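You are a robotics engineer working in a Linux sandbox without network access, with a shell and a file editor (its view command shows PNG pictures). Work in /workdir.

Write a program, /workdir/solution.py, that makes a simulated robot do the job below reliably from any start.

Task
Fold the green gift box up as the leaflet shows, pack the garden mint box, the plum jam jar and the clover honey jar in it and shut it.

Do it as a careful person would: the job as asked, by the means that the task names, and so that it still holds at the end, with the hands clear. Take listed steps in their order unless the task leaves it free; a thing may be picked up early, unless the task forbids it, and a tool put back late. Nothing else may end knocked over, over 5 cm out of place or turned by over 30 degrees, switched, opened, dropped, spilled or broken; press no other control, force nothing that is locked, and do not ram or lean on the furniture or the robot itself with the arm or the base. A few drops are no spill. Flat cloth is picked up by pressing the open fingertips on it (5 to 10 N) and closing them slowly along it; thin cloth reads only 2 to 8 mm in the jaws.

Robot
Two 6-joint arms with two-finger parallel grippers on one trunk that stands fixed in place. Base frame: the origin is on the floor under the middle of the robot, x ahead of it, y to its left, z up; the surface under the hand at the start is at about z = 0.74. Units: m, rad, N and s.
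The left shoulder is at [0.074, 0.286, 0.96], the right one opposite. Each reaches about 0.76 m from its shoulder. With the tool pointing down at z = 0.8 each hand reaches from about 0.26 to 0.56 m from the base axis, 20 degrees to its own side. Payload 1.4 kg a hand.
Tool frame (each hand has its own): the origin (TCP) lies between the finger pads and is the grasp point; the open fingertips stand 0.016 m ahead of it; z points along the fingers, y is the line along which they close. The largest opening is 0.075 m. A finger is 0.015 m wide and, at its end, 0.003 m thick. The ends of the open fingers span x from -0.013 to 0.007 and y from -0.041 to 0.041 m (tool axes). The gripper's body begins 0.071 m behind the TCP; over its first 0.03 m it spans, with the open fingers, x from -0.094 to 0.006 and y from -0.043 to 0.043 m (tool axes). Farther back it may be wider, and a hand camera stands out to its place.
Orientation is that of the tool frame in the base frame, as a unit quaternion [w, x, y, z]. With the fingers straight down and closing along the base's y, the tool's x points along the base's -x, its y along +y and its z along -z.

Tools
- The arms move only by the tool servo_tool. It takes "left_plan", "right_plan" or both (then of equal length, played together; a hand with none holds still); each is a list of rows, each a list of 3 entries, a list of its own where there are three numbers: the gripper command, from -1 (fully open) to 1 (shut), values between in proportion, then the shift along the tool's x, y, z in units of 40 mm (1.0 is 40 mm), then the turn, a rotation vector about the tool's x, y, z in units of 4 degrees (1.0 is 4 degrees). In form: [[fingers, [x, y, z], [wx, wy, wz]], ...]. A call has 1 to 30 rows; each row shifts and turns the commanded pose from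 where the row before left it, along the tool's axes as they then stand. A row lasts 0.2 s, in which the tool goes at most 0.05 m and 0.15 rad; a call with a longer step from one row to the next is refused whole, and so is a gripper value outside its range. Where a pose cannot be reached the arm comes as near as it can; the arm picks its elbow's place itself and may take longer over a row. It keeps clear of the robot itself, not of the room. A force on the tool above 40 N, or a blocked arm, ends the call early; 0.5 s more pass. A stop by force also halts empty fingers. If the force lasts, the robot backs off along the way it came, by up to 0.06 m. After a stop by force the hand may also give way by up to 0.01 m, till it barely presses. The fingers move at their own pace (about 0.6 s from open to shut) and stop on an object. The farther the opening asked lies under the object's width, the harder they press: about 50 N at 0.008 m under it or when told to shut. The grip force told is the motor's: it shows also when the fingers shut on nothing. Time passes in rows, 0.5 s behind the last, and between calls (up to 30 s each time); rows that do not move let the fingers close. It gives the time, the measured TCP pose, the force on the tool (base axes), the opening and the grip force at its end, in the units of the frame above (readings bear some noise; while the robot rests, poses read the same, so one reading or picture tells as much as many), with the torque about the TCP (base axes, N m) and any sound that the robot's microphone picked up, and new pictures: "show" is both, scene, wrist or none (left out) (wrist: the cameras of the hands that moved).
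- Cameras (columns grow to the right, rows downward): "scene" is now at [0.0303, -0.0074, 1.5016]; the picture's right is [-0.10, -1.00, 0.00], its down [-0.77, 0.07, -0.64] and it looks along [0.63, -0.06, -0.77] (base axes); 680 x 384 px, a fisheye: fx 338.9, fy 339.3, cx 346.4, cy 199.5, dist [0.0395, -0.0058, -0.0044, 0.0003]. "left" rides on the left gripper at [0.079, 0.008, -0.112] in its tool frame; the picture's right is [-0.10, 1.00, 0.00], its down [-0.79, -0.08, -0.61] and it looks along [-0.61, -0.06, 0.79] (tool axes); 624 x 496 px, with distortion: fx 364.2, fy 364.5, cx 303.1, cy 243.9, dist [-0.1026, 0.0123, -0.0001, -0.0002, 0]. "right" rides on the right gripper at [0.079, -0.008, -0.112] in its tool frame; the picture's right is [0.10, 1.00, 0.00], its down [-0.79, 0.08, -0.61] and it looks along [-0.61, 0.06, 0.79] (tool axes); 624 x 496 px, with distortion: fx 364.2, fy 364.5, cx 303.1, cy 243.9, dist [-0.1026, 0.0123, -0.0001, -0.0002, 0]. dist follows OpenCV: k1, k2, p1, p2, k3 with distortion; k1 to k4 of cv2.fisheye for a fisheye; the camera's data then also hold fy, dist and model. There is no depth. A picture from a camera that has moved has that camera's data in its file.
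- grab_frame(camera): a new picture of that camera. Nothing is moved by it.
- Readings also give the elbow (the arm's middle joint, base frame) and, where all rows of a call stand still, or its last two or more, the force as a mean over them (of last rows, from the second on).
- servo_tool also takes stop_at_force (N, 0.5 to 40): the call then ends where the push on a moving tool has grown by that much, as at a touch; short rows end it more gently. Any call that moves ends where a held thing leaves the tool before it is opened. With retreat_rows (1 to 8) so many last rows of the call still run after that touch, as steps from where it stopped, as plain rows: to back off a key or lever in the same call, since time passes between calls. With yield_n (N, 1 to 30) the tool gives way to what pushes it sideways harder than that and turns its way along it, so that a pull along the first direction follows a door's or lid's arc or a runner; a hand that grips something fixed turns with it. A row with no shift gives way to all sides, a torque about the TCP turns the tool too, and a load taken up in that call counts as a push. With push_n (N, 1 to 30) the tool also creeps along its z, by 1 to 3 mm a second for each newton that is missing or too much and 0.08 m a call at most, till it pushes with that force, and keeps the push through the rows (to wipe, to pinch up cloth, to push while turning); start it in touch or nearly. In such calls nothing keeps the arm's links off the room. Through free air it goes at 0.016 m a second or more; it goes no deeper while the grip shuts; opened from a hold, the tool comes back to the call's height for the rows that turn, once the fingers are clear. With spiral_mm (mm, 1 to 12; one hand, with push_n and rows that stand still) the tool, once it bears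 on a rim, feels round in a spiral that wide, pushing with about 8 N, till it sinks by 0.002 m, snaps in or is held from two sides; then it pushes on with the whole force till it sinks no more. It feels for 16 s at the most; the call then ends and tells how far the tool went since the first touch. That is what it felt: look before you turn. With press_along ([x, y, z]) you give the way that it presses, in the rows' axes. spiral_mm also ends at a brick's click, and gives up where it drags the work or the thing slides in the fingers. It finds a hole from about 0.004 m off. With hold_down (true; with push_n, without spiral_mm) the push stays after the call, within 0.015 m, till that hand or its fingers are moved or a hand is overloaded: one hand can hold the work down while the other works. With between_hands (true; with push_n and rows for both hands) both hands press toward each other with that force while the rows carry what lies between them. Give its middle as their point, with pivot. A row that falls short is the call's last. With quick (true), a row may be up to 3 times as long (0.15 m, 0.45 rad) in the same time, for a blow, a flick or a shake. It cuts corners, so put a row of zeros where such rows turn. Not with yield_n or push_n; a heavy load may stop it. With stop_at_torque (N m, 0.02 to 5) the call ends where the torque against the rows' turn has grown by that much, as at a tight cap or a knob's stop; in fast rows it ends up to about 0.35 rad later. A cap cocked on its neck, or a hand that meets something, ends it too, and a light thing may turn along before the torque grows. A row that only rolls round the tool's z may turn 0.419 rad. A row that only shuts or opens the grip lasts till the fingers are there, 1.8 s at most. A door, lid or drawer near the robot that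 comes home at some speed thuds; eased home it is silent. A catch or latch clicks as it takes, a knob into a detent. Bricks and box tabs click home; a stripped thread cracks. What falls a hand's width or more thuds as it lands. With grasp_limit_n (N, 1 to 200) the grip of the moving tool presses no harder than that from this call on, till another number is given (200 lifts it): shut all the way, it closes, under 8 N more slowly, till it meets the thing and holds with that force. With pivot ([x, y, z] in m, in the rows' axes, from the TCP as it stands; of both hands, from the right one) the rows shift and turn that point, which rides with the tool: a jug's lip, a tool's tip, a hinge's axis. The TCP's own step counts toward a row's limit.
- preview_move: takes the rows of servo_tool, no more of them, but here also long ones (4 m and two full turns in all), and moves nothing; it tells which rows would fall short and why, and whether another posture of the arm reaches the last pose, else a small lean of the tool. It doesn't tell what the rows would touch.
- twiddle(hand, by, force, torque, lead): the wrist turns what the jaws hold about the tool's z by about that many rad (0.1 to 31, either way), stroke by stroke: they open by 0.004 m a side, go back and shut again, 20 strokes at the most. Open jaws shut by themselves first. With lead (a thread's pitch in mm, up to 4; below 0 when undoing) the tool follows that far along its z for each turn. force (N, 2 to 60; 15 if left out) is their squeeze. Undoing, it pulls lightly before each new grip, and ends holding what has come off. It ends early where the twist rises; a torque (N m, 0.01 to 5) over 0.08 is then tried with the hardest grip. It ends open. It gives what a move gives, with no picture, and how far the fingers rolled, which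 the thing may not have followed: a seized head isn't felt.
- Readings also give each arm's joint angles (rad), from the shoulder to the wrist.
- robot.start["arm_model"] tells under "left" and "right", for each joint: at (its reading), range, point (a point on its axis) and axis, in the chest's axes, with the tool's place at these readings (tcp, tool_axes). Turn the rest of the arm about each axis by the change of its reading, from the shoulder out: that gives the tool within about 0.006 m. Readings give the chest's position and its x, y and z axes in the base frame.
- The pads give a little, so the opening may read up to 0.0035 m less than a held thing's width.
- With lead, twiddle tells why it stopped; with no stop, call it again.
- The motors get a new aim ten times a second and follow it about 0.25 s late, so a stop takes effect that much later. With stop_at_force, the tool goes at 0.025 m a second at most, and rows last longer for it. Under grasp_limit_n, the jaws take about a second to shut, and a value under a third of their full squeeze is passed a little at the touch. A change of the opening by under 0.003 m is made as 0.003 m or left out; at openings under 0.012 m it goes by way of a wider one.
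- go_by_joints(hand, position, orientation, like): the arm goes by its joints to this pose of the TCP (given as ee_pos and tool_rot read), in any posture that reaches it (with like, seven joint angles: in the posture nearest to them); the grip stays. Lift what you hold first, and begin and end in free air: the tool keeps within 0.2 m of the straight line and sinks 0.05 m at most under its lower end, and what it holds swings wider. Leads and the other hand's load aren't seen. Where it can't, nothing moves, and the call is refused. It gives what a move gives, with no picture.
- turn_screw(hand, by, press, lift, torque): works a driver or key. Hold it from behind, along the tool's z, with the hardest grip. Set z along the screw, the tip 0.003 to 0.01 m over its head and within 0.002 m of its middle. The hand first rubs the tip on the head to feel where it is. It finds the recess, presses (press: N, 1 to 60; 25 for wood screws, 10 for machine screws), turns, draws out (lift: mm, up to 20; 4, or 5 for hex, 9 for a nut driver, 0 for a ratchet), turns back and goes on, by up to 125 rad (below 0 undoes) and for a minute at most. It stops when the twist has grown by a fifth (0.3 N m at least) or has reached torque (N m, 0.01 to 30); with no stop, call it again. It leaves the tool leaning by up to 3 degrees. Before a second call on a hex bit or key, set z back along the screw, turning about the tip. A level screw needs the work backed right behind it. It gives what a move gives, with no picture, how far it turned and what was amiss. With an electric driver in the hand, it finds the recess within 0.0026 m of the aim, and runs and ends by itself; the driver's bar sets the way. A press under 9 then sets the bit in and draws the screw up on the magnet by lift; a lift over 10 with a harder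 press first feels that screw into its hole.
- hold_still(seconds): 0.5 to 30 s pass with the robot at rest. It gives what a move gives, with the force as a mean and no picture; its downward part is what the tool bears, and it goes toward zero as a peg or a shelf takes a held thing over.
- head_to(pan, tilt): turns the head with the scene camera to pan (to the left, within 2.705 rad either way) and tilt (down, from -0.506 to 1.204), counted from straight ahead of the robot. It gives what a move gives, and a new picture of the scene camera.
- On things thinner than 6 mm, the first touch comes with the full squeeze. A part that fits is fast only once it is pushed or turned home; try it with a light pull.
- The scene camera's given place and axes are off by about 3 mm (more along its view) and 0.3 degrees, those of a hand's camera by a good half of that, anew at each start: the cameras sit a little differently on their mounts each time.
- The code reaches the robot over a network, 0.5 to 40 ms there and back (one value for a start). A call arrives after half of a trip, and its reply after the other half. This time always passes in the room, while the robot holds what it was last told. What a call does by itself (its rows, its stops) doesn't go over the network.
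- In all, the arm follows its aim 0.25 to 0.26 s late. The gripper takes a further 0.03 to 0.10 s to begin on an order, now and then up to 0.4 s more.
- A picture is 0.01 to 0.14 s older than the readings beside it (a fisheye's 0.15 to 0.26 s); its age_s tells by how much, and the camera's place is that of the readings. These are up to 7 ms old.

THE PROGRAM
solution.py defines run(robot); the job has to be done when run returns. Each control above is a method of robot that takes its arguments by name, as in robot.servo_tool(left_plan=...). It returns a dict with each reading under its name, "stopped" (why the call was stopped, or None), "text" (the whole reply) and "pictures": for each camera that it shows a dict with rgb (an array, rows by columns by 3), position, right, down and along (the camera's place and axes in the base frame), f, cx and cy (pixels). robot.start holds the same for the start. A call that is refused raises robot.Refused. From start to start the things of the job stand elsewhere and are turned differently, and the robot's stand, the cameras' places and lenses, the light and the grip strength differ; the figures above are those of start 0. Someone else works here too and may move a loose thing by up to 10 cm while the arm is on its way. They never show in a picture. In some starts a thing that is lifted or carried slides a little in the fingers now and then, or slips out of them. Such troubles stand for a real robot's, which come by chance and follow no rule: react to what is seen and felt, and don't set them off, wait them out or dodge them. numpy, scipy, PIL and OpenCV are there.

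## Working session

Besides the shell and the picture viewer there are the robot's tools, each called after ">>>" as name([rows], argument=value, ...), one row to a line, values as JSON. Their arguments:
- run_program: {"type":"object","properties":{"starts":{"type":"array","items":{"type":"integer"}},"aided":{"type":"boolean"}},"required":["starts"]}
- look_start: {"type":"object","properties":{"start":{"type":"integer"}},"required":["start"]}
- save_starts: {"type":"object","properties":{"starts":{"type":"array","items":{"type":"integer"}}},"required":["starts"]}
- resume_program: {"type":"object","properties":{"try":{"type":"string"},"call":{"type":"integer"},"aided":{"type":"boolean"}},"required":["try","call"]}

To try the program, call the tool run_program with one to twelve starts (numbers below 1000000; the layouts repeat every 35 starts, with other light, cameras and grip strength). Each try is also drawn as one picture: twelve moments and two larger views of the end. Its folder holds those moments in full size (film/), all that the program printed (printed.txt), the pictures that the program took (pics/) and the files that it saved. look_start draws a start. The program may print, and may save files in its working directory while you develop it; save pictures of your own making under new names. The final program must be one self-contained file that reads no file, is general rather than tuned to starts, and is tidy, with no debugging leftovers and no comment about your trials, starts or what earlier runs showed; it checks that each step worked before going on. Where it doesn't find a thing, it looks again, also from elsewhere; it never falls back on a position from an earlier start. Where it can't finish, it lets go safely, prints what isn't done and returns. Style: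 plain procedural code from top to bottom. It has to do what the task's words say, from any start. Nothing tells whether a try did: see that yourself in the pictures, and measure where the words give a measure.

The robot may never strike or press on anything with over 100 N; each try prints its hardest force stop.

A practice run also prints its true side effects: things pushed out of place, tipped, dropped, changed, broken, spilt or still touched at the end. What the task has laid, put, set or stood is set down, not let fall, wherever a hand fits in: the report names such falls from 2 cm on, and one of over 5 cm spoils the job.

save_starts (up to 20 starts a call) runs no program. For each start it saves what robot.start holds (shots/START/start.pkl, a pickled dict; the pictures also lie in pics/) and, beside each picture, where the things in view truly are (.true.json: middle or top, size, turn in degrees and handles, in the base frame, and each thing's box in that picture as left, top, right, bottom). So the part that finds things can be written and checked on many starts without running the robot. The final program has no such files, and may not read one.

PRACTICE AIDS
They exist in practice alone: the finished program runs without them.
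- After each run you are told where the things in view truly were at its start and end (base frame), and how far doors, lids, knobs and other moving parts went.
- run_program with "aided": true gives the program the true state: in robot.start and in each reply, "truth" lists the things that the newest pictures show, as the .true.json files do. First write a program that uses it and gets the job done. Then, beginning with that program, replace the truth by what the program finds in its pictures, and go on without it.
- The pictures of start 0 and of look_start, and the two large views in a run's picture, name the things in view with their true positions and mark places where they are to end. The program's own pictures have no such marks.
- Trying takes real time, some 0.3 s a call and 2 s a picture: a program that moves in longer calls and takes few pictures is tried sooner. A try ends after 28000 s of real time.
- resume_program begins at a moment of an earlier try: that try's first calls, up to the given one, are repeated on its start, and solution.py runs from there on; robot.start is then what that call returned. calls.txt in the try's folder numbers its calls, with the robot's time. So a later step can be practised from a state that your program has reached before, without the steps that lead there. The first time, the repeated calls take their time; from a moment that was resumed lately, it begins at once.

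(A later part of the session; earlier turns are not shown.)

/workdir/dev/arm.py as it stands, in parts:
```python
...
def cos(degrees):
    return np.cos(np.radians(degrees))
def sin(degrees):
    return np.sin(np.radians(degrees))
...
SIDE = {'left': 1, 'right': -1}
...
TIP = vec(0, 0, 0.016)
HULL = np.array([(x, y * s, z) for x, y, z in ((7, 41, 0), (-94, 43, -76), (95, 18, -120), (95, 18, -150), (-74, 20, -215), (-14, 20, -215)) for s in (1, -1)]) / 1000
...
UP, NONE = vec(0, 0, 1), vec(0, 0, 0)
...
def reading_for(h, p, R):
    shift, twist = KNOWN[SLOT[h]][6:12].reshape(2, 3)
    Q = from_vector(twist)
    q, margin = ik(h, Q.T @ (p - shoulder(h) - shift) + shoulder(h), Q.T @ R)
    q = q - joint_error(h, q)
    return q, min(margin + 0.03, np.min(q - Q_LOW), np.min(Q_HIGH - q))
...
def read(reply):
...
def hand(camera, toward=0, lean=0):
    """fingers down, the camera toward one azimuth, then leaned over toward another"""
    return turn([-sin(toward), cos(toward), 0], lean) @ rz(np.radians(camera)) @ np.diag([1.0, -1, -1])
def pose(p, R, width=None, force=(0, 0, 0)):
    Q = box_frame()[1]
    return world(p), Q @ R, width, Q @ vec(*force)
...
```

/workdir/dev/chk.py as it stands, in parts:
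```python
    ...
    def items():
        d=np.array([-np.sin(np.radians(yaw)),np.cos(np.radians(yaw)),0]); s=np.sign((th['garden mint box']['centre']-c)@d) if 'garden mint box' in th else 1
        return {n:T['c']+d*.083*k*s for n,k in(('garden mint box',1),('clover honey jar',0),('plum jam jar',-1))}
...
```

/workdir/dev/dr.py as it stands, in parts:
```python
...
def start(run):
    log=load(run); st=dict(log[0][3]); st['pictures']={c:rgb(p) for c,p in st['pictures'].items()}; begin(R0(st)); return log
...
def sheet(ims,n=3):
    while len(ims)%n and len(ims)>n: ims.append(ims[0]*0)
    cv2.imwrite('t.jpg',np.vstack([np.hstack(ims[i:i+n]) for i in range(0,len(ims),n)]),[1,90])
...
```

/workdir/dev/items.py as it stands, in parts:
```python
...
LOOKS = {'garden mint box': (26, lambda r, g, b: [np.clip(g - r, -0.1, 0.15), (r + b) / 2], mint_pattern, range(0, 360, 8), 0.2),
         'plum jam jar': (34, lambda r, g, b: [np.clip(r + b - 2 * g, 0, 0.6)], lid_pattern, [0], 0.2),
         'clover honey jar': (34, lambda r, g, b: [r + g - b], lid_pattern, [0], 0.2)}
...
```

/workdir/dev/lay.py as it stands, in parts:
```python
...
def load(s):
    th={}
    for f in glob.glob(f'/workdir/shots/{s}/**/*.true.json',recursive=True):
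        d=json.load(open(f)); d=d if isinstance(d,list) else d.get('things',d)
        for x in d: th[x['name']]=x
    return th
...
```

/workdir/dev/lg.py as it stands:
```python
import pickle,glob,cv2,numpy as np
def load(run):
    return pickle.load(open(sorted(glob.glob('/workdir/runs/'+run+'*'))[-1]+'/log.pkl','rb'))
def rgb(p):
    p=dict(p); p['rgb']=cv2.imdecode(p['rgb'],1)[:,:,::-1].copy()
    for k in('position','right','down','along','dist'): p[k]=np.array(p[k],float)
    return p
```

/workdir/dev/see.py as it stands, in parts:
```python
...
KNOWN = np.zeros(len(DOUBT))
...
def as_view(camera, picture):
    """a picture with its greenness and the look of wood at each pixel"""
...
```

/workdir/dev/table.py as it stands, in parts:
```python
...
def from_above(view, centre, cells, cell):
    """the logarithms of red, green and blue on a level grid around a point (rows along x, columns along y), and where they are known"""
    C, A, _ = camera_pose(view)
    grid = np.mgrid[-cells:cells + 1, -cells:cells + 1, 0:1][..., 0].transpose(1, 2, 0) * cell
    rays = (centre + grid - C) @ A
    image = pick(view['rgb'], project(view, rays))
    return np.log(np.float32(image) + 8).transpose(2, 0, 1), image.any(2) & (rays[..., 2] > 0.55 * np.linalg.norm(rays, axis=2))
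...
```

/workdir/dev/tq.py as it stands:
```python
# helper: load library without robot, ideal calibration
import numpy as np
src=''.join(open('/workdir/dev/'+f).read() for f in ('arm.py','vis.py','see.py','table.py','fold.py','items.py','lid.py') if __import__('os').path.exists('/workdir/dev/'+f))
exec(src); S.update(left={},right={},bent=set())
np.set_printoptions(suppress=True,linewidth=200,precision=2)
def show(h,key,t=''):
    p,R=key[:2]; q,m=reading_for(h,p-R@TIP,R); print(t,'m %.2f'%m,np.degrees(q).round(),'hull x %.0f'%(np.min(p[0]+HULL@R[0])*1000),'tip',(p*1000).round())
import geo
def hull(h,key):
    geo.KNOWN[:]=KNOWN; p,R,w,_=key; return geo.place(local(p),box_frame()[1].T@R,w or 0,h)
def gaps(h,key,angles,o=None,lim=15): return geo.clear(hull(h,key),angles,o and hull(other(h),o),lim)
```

```bash
cd /workdir/dev; cat > t7.py <<'E'
exec(open('/workdir/dev/dr.py').read().split("if __name__")[0]); exec(open('/workdir/dev/items.py').read())
ims=[]
for run,k in (('074_start20',1),('074_start26',0),('074_start29',1),('074_start7',1),('075_start5',1),('075_start7',1),('076_start42',1),('076_start61',1)):
    log=start(run)
    e=[e for e in log if e[1]=='grab_frame' and e[3]['at'].startswith(('clear_the_way','slide_tray'))][k]
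    KNOWN[:]=e[3]['known']; c,p=list(e[3]['pictures'].items())[0]; v=as_view(c,rgb(p)); t={x['name']:x for x in e[3]['truth']}
    ce=np.array(t['clover honey jar']['centre']); ce[2]=.775
    im,k=from_above(v,ce,150,.001); ims.append(np.uint8(np.clip(np.exp(im)-8,0,255)).transpose(1,2,0)[::-1,::-1,::-1].copy())
sheet(ims,4)
E
python3 t7.py
```

```text
(no output)
```

View /workdir/dev/t.jpg

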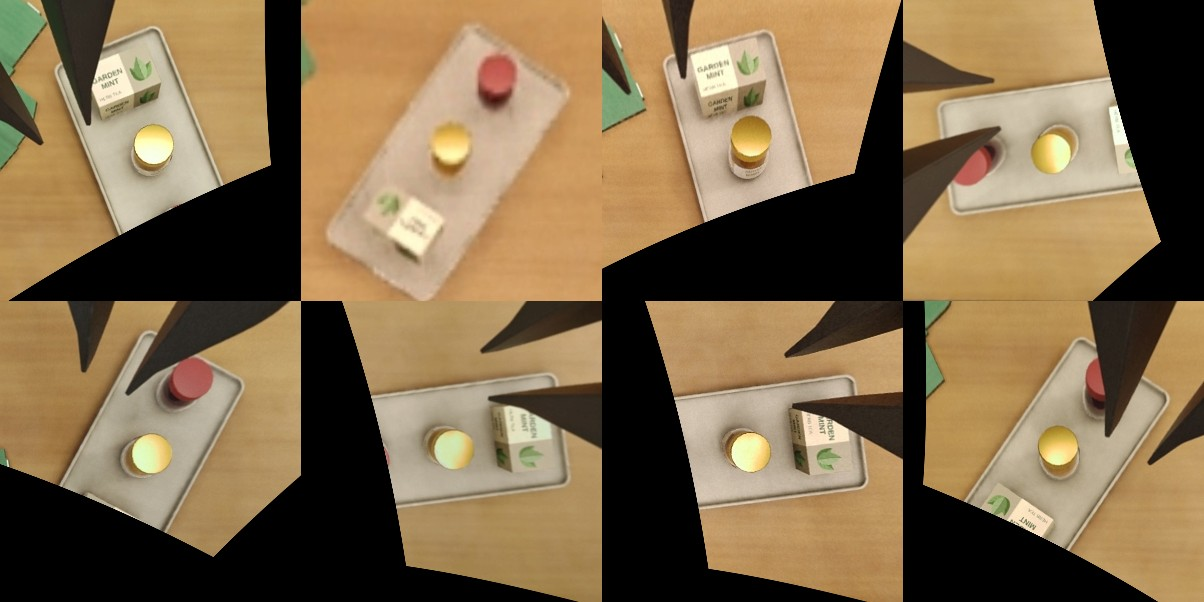

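```bash
cd /workdir/dev; cat > t8.py <<'E'
exec(open('/workdir/dev/tq.py').read())
from lay import load
h='right'
for st in range(35):
    th=load(st)
    P={n:np.array(th[n]['centre']) for n in LOOKS if n in th}
    if 'preserves tray' in th: c,yaw=np.array(th['preserves tray']['centre']),th['preserves tray']['yaw']
    else: print(st,'no tray',list(P)); continue
    d=np.array([-sin(yaw),cos(yaw),0])
    s=np.sign((P['garden mint box']-c)@d) if 'garden mint box' in P else -np.sign((P['plum jam jar']-c)@d) if 'plum jam jar' in P else 1
    m=c+d*.083*s; m[2]=.757; j=c-d*.083*s; j[2]=.767
    def best(p,azs,lean): return max((reading_for(h,p+UP*dz-hand(a,a,lean)@TIP,hand(a,a,lean))[1],a) for a in azs for dz in(0.0,))
    r=[best(m,(yaw,yaw+180),l) for l in (10,22,36)]
    print(st,m[:2].round(2),'%.0f'%(yaw%180),'mint',' '.join('%.2f'%x[0] for x in r),'plum',j[:2].round(2),'%.2f'%best(j,range(0,360,15),33)[0],end=' || ' if st%2==0 else '\n')
E
python3 t8.py
```

```text
0 [ 0.49 -0.33] 68 mint 0.78 0.77 0.69 plum [ 0.34 -0.26] 0.64 || 1 [ 0.27 -0.37] 156 mint 0.50 0.28 0.03 plum [ 0.34 -0.22] 0.62
2 [ 0.42 -0.33] 177 mint 1.08 0.87 0.59 plum [ 0.43 -0.17] 1.02 || 3 [ 0.38 -0.3 ] 63 mint 0.91 0.81 0.73 plum [ 0.52 -0.38] 1.21
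4 [ 0.42 -0.24] 131 mint 0.98 1.00 0.92 plum [ 0.3  -0.35] 0.53 || 5 [ 0.36 -0.19] 62 mint 0.91 0.73 0.55 plum [ 0.5  -0.27] 1.13
6 no tray ['garden mint box', 'plum jam jar', 'clover honey jar']
7 [ 0.37 -0.24] 8 mint 0.92 0.67 0.41 plum [ 0.35 -0.07] 0.89
8 no tray ['garden mint box', 'plum jam jar', 'clover honey jar']
9 [ 0.27 -0.14] 74 mint 0.69 0.51 0.32 plum [ 0.43 -0.18] 0.98
10 no tray ['garden mint box', 'plum jam jar', 'clover honey jar']
11 no tray ['garden mint box', 'plum jam jar', 'clover honey jar']
12 [ 0.27 -0.17] 94 mint 0.61 0.52 0.46 plum [ 0.44 -0.16] 1.04 || 13 [ 0.56 -0.23] 159 mint 0.57 0.98 1.20 plum [ 0.5  -0.38] 1.16
14 no tray ['garden mint box', 'plum jam jar', 'clover honey jar']
15 [ 0.31 -0.04] 11 mint 1.05 0.91 0.69 plum [ 0.34 -0.2 ] 0.69
16 [ 0.36 -0.29] 115 mint 0.85 0.77 0.68 plum [ 0.51 -0.22] 1.18 || 17 no tray ['garden mint box', 'plum jam jar', 'clover honey jar']
18 no tray ['garden mint box', 'plum jam jar', 'clover honey jar']
19 [ 0.39 -0.27] 159 mint 0.97 0.74 0.51 plum [ 0.33 -0.42] 0.68
20 [ 0.47 -0.19] 112 mint 0.65 0.56 0.44 plum [ 0.31 -0.26] 0.57 || 21 [ 0.56 -0.23] 124 mint 0.48 0.68 0.86 plum [ 0.43 -0.32] 0.93
22 [ 0.28 -0.13] 128 mint 0.54 0.39 0.19 plum [ 0.41 -0.03] 1.14 || 23 [ 0.38 -0.17] 71 mint 1.05 0.89 0.73 plum [ 0.54 -0.23] 1.28
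24 no tray ['garden mint box', 'plum jam jar', 'clover honey jar']
25 no tray ['garden mint box', 'plum jam jar', 'clover honey jar']
26 [0.37 0.01] 56 mint 0.86 1.23 0.96 plum [ 0.51 -0.08] 1.33 || 27 no tray ['garden mint box', 'plum jam jar', 'clover honey jar']
28 [ 0.41 -0.21] 167 mint 1.06 0.89 0.65 plum [ 0.45 -0.05] 1.19 || 29 [ 0.55 -0.23] 105 mint 0.51 0.53 0.47 plum [ 0.39 -0.28] 0.81
30 no tray ['garden mint box', 'plum jam jar', 'clover honey jar']
31 [ 0.41 -0.24] 118 mint 0.85 0.75 0.63 plum [ 0.56 -0.16] 1.29
32 no tray ['garden mint box', 'plum jam jar', 'clover honey jar']
33 [ 0.35 -0.2 ] 94 mint 0.79 0.68 0.53 plum [ 0.52 -0.19] 1.23
34 no tray ['garden mint box', 'plum jam jar', 'clover honey jar']
```

```bash
cd /workdir/dev; cat > t8.py <<'E'
exec(open('/workdir/dev/tq.py').read())
from lay import load
h='right'
def ease(p,R): return min(reading_for(h,p-R@TIP,R)[1],0.1+4*(np.min(p[0]+HULL@R[0])-0.195),0.1+4*(p[0]-.24))
for st in range(35):
    th=load(st)
    P={n:np.array(th[n]['centre']) for n in LOOKS if n in th}
    if 'preserves tray' in th: c,yaw=np.array(th['preserves tray']['centre']),th['preserves tray']['yaw']
    else: c,yaw=P['clover honey jar'],th['garden mint box']['yaw']
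    d=np.array([-sin(yaw),cos(yaw),0])
    s=np.sign((P['garden mint box']-c)@d) if 'garden mint box' in P else -np.sign((P['plum jam jar']-c)@d) if 'plum jam jar' in P else 1
    m=c+d*.083*s; m[2]=.757; j=c-d*.083*s; j[2]=.767
    def best(p,azs,lean): return max((min(ease(p+UP*dz,hand(a,a,lean)) for dz in(0.0,.09)),a) for a in azs)
    r=[best(m,(yaw,yaw+180),l) for l in (10,22,36)]; b=best(j,range(0,360,15),33)
    if r[2][0]<.3 or b[0]<.3 or max(m[0],j[0])>.58: print(st,m[:2].round(2),'%.0f'%(yaw%180),'mint',' '.join('%.2f@%d'%(x[0],x[1]%360) for x in r),'plum',j[:2].round(2),'%.2f@%d'%b)
KNOWN[:3]=.385,.17,np.radians(-80)
ang={'front':90,'back':88,**{s+' '+n:90 for s in SIDE for n in('outer','top','inner','front ear','back ear')}}
for nm,size,place,toward,up,beyond,leans in (('mint',45,(38,5),-90,12,8,(10,16,22,28,36,44)),('plum',43,(-42,-17),-80,22,9,(20,33,44)),('honey',43,(-16,26),-80,24,11,(30,44,50))):
  for lean in leans:
    k=pose((place[0]-cos(toward)*beyond,place[1]-sin(toward)*beyond,up+3),hand(toward,toward,lean),size+9); print(nm,lean,gaps(h,k,ang,lim=14),'m %.2f'%ease(*k[:2]))
E
python3 t8.py
```

```text
1 [ 0.27 -0.37] 156 mint -0.07@156 -0.16@156 -0.24@156 plum [ 0.34 -0.22] 0.48@270
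6 [ 0.46 -0.21] 123 mint 0.55@123 0.64@123 0.72@123 plum [ 0.6  -0.12] 0.92@195
7 [ 0.37 -0.24] 8 mint 0.32@188 0.22@188 0.14@188 plum [ 0.35 -0.07] 0.53@270
8 [ 0.49 -0.22] 80 mint 0.49@260 0.59@260 0.68@260 plum [ 0.65 -0.25] 0.59@180
9 [ 0.27 -0.14] 74 mint 0.20@254 0.17@254 0.15@254 plum [ 0.43 -0.18] 0.80@255
11 [ 0.53 -0.18] 72 mint 0.35@252 0.57@252 0.79@252 plum [ 0.69 -0.23] -0.18@180
12 [ 0.27 -0.17] 94 mint 0.21@274 0.21@274 0.22@274 plum [ 0.44 -0.16] 0.83@255
14 [ 0.59 -0.33] 176 mint -0.26@176 0.70@176 1.01@176 plum [ 0.6  -0.16] 0.98@195
15 [ 0.31 -0.04] 11 mint 0.08@191 -0.02@191 -0.10@191 plum [ 0.34 -0.2 ] 0.51@270
17 [ 0.59 -0.15] 131 mint -0.80@131 -0.26@131 0.29@131 plum [ 0.47 -0.26] 0.80@240
19 [ 0.39 -0.27] 159 mint 0.39@159 0.30@159 0.22@159 plum [ 0.33 -0.42] 0.45@90
22 [ 0.28 -0.13] 128 mint 0.09@308 0.14@308 0.19@308 plum [ 0.41 -0.03] 0.77@270
24 [ 0.55 -0.18] 98 mint 0.10@278 0.13@278 0.11@278 plum [ 0.39 -0.2 ] 0.64@255
25 [ 0.59 -0.34] 56 mint -0.35@236 0.25@236 0.59@236 plum [ 0.45 -0.24] 0.75@240
28 [ 0.41 -0.21] 167 mint 0.47@167 0.37@167 0.29@167 plum [ 0.45 -0.05] 0.87@255
29 [ 0.55 -0.23] 105 mint 0.21@105 0.25@105 0.24@105 plum [ 0.39 -0.28] 0.64@255
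30 [ 0.63 -0.17] 62 mint -1.50@242 -0.63@242 0.29@242 plum [ 0.48 -0.1 ] 0.87@255
34 [ 0.38 -0.2 ] 110 mint 0.57@110 0.44@110 0.28@110 plum [ 0.53 -0.14] 0.94@225
mint 10 f+/base 11, f+/back 7, f+/lid 0, f-/base 11, f-/back 7, f-/lid 0, f-/right front ear 13, f-/right back ear 11, f-/right outer 10, f-/right top 4, f-/right inner 3, f-/right wing 3, plate/lid 0, plate/right wing 2, wrist/lid 0, wrist/tuck 5, motor/lid 0, motor/tuck 0 m -0.45
mint 16 f+/base 10, f+/lid 0, f-/base 10, f-/lid 0, f-/right front ear 12, f-/right back ear 12, f-/right outer 9, f-/right top 3, f-/right inner 3, f-/right wing 5, plate/lid 0, plate/right wing 2, wrist/lid 5, motor/lid 6, motor/tuck 0 m 0.03
mint 22 f+/base 9, f+/lid 0, f-/base 9, f-/lid 0, f-/right front ear 10, f-/right back ear 12, f-/right outer 8, f-/right top 3, f-/right inner 2, f-/right wing 8, plate/lid 0, plate/right wing 2, motor/tuck 0 m 0.36
mint 28 f+/base 9, f+/lid 0, f-/base 9, f-/lid 0, f-/right front ear 8, f-/right back ear 13, f-/right outer 7, f-/right top 2, f-/right inner 1, f-/right wing 10, plate/lid 2, plate/right wing 6, motor/tuck 8 m 0.32
mint 36 f+/base 8, f-/base 8, f-/right front ear 4, f-/right back ear 14, f-/right outer 5, f-/right top 0, f-/right inner 0, plate/right outer 11, plate/right top 9, plate/right inner 10 m 0.28
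mint 44 f+/base 7, f+/front 13, f-/base 7, f-/front 13, f-/right front ear 1, f-/right outer 2, f-/right top 0, f-/right inner 0, plate/front 10, plate/right front ear 7, plate/right outer 5, plate/right top 2, plate/right inner 4 m 0.25
plum 20 f+/lid 12, f+/left front ear 11, f+/left outer 12, f+/left top 7, f+/left inner 5, f+/left wing 13, f-/lid 1, plate/lid 1 m -0.67
plum 33 f+/front 7, f+/left front ear 10, f+/left outer 13, f+/left top 7, f+/left inner 6 m 0.17
plum 44 f+/front 0, f+/left front ear 9, f+/left outer 12, f+/left top 7, f+/left inner 6, f-/front 6, plate/front 11 m 0.12
honey 30 f+/lid 0, f-/back 6, f-/lid 0, plate/lid 0, plate/left wing 12, wrist/lid 9, motor/tuck 0 m -0.03
honey 44 f+/lid 11, f-/back 14, f-/lid 1, plate/lid 4 m 0.32
honey 50 f-/lid 12 m 0.31
```

```bash
cd /workdir/dev; ls old/e | tail -4; cat old/e/e41.py; W=200 ./pr 073 . | cut -c1-200 | sed -E 's/r?[fb]e=[0-9]+ //g; s/ [rl][oti]=[0-9]+//g; s/ l / /' | tail -42; W=200 ./pr 072 . | sed -E 's/r?[fb]e=[0-9]+ //g; s/ [rl][oti]=[0-9]+//g' | tail -22
```

```text
g6.py
g7.py
g8.py
g9.py
def main(robot):
    shut_lid()
== 073_start5
 T #1 ([0.417, 0.174, 0.741], -89.0, 0) lfe=89.5 liw=99.2 llw=91.7 low=89.6 lwt=80 rfe=89.5 riw=92.4 rlw=97.7 row=89.6 rwt=87 tuck=48.7
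 r [-1.3 -21.2 159.9] aim [-1 -21 160] F [0 0 3] w 42.2 0.0
 T #9 ([0.417, 0.174, 0.741], -89.0, 0) B=91.2 F=89.4 lfe=89.5 lid=31 llw=91.7 low=89.6 lwt=80 riw=92.4 rlw=97.7 rwt=87 tuck=72.4
 [-10.9 67.1 35.3] aim [-10 66 36] F [1 4 0] w 0.0 41.6
 T #19 ([0.417, 0.174, 0.741], -89.0, 0) B=91.2 lbe=89.5 lfe=89.5 lid=31 liw=99.2 llw=91.7 low=89.6 lwt=80 riw=92.4 rlw=97.7 tuck=74.6
MARK u 19
 [-9.3 61.1 36.6] aim [-10 66 36] F [-1 -2 -1] w 0.0 41.7
 r [-0.7 -27 145.4] aim [-1 -29 143] F [1 -1 1] w 45.4 0.3
 T #24 ([0.417, 0.174, 0.741], -89.0, 0) B=91.2 F=89.4 lbe=89.5 lfe=89.5 lid=37 liw=99.2 llw=91.7 low=89.6 lwt=80 riw=92.4 rlw=97.7 row=89.6 rwt=87 tuck=85.8
 [-9.4 60.4 36.2] aim [-10 66 36] F [-0 -0 -0] w 0.0 41.3
 r [-0.1 -24.2 131.6] aim [-1 -31 128] F [2 -1 1] w 45.4 0.5
 T #29 ([0.417, 0.173, 0.741], -89.0, 0) B=91.2 F=89.4 lfe=89.5 lid=40.6 liw=99.2 llw=91.7 low=89.6 lwt=80 riw=92.4 rlw=97.7 rwt=87 tuck=108.2
 [-9.4 60.2 36.3] aim [-10 66 36] F [0 -0 0] w 0.0 41.7
 r [1.1 -25.8 115.4] aim [-1 -28 117] F [4 -4 3] w 42.4 0.6
 T #34 ([0.417, 0.173, 0.741], -89.0, 0) B=91.2 F=89.4 lfe=89.5 lid=47.7 liw=99.2 llw=91.7 low=89.6 lwt=80 riw=92.4 rlw=97.7 rwt=87 tuck=115.6
 [-9.4 63.3 35.8] aim [-10 66 36] F [-1 -0 -0] w 0.0 41.4
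 r [-1.8 -23.5 107.7] aim [-1 -30 103] F [1 -3 6] w 40.2 3.9
 T #39 ([0.42, 0.177, 0.741], -90.0, 0) B=90.2 F=89.4 lfe=89.5 lid=52.4 liw=99.3 llw=91.7 low=89.6 lwt=80 rfe=89.5 riw=92.4 rlw=97.7 row=89.6 rwt=87 tuck=115.6
 [-9.4 63.6 36.2] aim [-10 66 36] F [-0 2 2] w 0.0 41.8
 r [-2.2 -26.4 89.3] aim [-1 -32 85] F [2 -4 6] w 44.8 3.4
 T #44 ([0.42, 0.178, 0.741], -90.0, 0) B=90.7 F=89.4 lfe=89.5 lid=63.4 liw=99.3 llw=91.7 low=89.6 lwt=80 rfe=89.5 riw=92.4 rlw=97.6 row=89.6 rwt=86.9 tuck=114.8
 r [-5.9 -60.8 92.6] aim [-1 -64 87] F [0 1 2] w 72.8 1.1
 T #46 ([0.4, 0.178, 0.741], -90.0, 0) B=91.2 F=88.8 lfe=89.5 lid=62.2 liw=99.3 llw=91.7 low=89.6 lwt=80 riw=92.4 rlw=97.6 row=89.6 rwt=86.9 tuck=103.9
 r [0.7 -68.5 56.7] aim [-1 -70 68] F [-0 -1 14] w 72.6 0.5
 T #50 ([0.398, 0.177, 0.741], -90.0, 0) B=91.2 F=89.2 lfe=89.5 lid=91.1 liw=99.3 llw=91.7 low=89.6 lwt=80 riw=92.4 rlw=97.6 row=89.6 rwt=86.9 tuck=88.5
 T #54 ([0.398, 0.177, 0.741], -90.0, 0) B=91 F=89.3 lfe=89.5 lid=91.3 liw=99.3 llw=91.7 low=89.6 lwt=80 riw=92.4 rlw=97.6 row=89.6 rwt=86.9 tuck=88.3
 T #57 ([0.398, 0.177, 0.741], -90.0, 0) B=91 F=89.3 lfe=89.5 lid=91.3 liw=99.3 llw=91.7 low=89.6 lwt=80 riw=92.4 rlw=97.6 row=89.6 rwt=86.9 tuck=88.3
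 r [7 -33.8 173.6] aim [10 -37 164] F [-1 2 2] w 0.0 38.0
 T #128 ([0.412, 0.175, 0.741], -88.0, 0) B=91.2 F=89.4 lbe=89.5 lid=27.9 liw=99.2 llw=91.7 low=89.6 lwt=80 rlw=97.7 rwt=87 tuck=60.1
 l [-40.8 27.9 99] aim [-40 29 101] F [-0 2 0] w 0.0 41.7
 r [10.5 -48.7 137] aim [10 -51 134] F [1 -1 4] w 0.0 38.3
 T #130 ([0.415, 0.176, 0.741], -88.0, 0) B=91.2 F=89.4 lbe=89.5 lid=45.9 liw=99.2 llw=91.7 low=89.6 lwt=80 riw=92.4 rlw=97.6 row=89.6 rwt=87 tuck=71.8
 l [-42.4 21.9 92.1] aim [-40 25 98] F [-0 4 -0] w 0.0 41.6
 r [17.6 -48.5 107.1] aim [10 -50 115] F [-0 -2 3] w 0.0 38.6
 T #132 ([0.424, 0.176, 0.741], -83.0, 0) B=91.2 F=89.4 lbe=89.5 lid=61.4 liw=99.2 llw=91.7 low=89.6 lwt=80 riw=92.4 rlw=97.6 row=89.6 rwt=87 tuck=71.5
 l [-44.2 19.1 87.4] aim [-40 23 96] F [-1 4 3] w 0.0 41.4
 r [24.1 -36.2 98.6] aim [10 -45 102] F [1 -5 1] w 0.0 38.0
 T #134 ([0.436, 0.177, 0.741], -75.0, 0) B=91.2 lbe=89.5 lid=68.7 liw=99.2 llw=91.7 low=89.6 lwt=80 rbe=89.5 riw=92.4 rlw=97.6 row=89.6 rwt=87 tuck=63.1
 l [-45 7.2 79.6] aim [-40 20 91] F [-0 2 2] w 0.0 41.4
 r [18.4 -19.1 103.8] aim [10 -46 88] F [0 -0 1] w 0.0 38.8
 T #136 ([0.428, 0.179, 0.741], -72.0, 0) B=91.2 lbe=89.5 lid=78.3 liw=99.2 llw=91.6 low=89.6 lwt=80 rbe=89.5 riw=92.4 rlw=97.6 row=89.6 rwt=87 tuck=48.7
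 l [-44.5 6.6 74] aim [-40 16 85] F [-0 2 4] w 0.0 41.5
 r [21.7 -23.6 86.7] aim [10 -52 73] F [-0 0 1] w 0.0 38.5
 T #138 ([0.428, 0.179, 0.741], -72.0, 0) B=91.2 lbe=89.5 lid=85.3 liw=99.2 llw=91.6 low=89.6 lwt=80 rbe=89.5 riw=92.4 rlw=97.6 row=89.6 rwt=87 tuck=48.6
 T #140 ([0.427, 0.178, 0.741], -72.0, 0) B=91.2 F=89.8 lbe=89.5 lid=86 liw=99.3 llw=91.6 low=89.6 lwt=80 riw=92.4 rlw=97.6 row=89.6 rwt=87 tuck=44.8
 l [-45.4 7.2 70.5] aim [-40 12 67] F [-1 -1 16] w 0.0 41.3
 T #145 ([0.427, 0.178, 0.741], -72.0, 0) B=91.2 F=90.1 lbe=89.5 lid=86.8 liw=99.3 llw=91.6 low=89.6 lwt=80 riw=92.4 rlw=97.6 row=89.6 rwt=87 tuck=36.3
 T #148 ([0.427, 0.178, 0.741], -72.0, 0) B=91.2 F=90.6 lbe=89.5 lid=75.7 liw=99.3 llw=91.6 low=89.6 lwt=80 riw=92.4 rlw=97.6 row=89.6 rwt=87 tuck=43.8
 T #150 ([0.427, 0.178, 0.741], -72.0, 0) B=91.2 F=90.6 lbe=89.5 lid=75.3 liw=99.3 llw=91.6 low=89.6 lwt=80 riw=92.4 rlw=97.6 row=89.6 rwt=87 tuck=43.8
```

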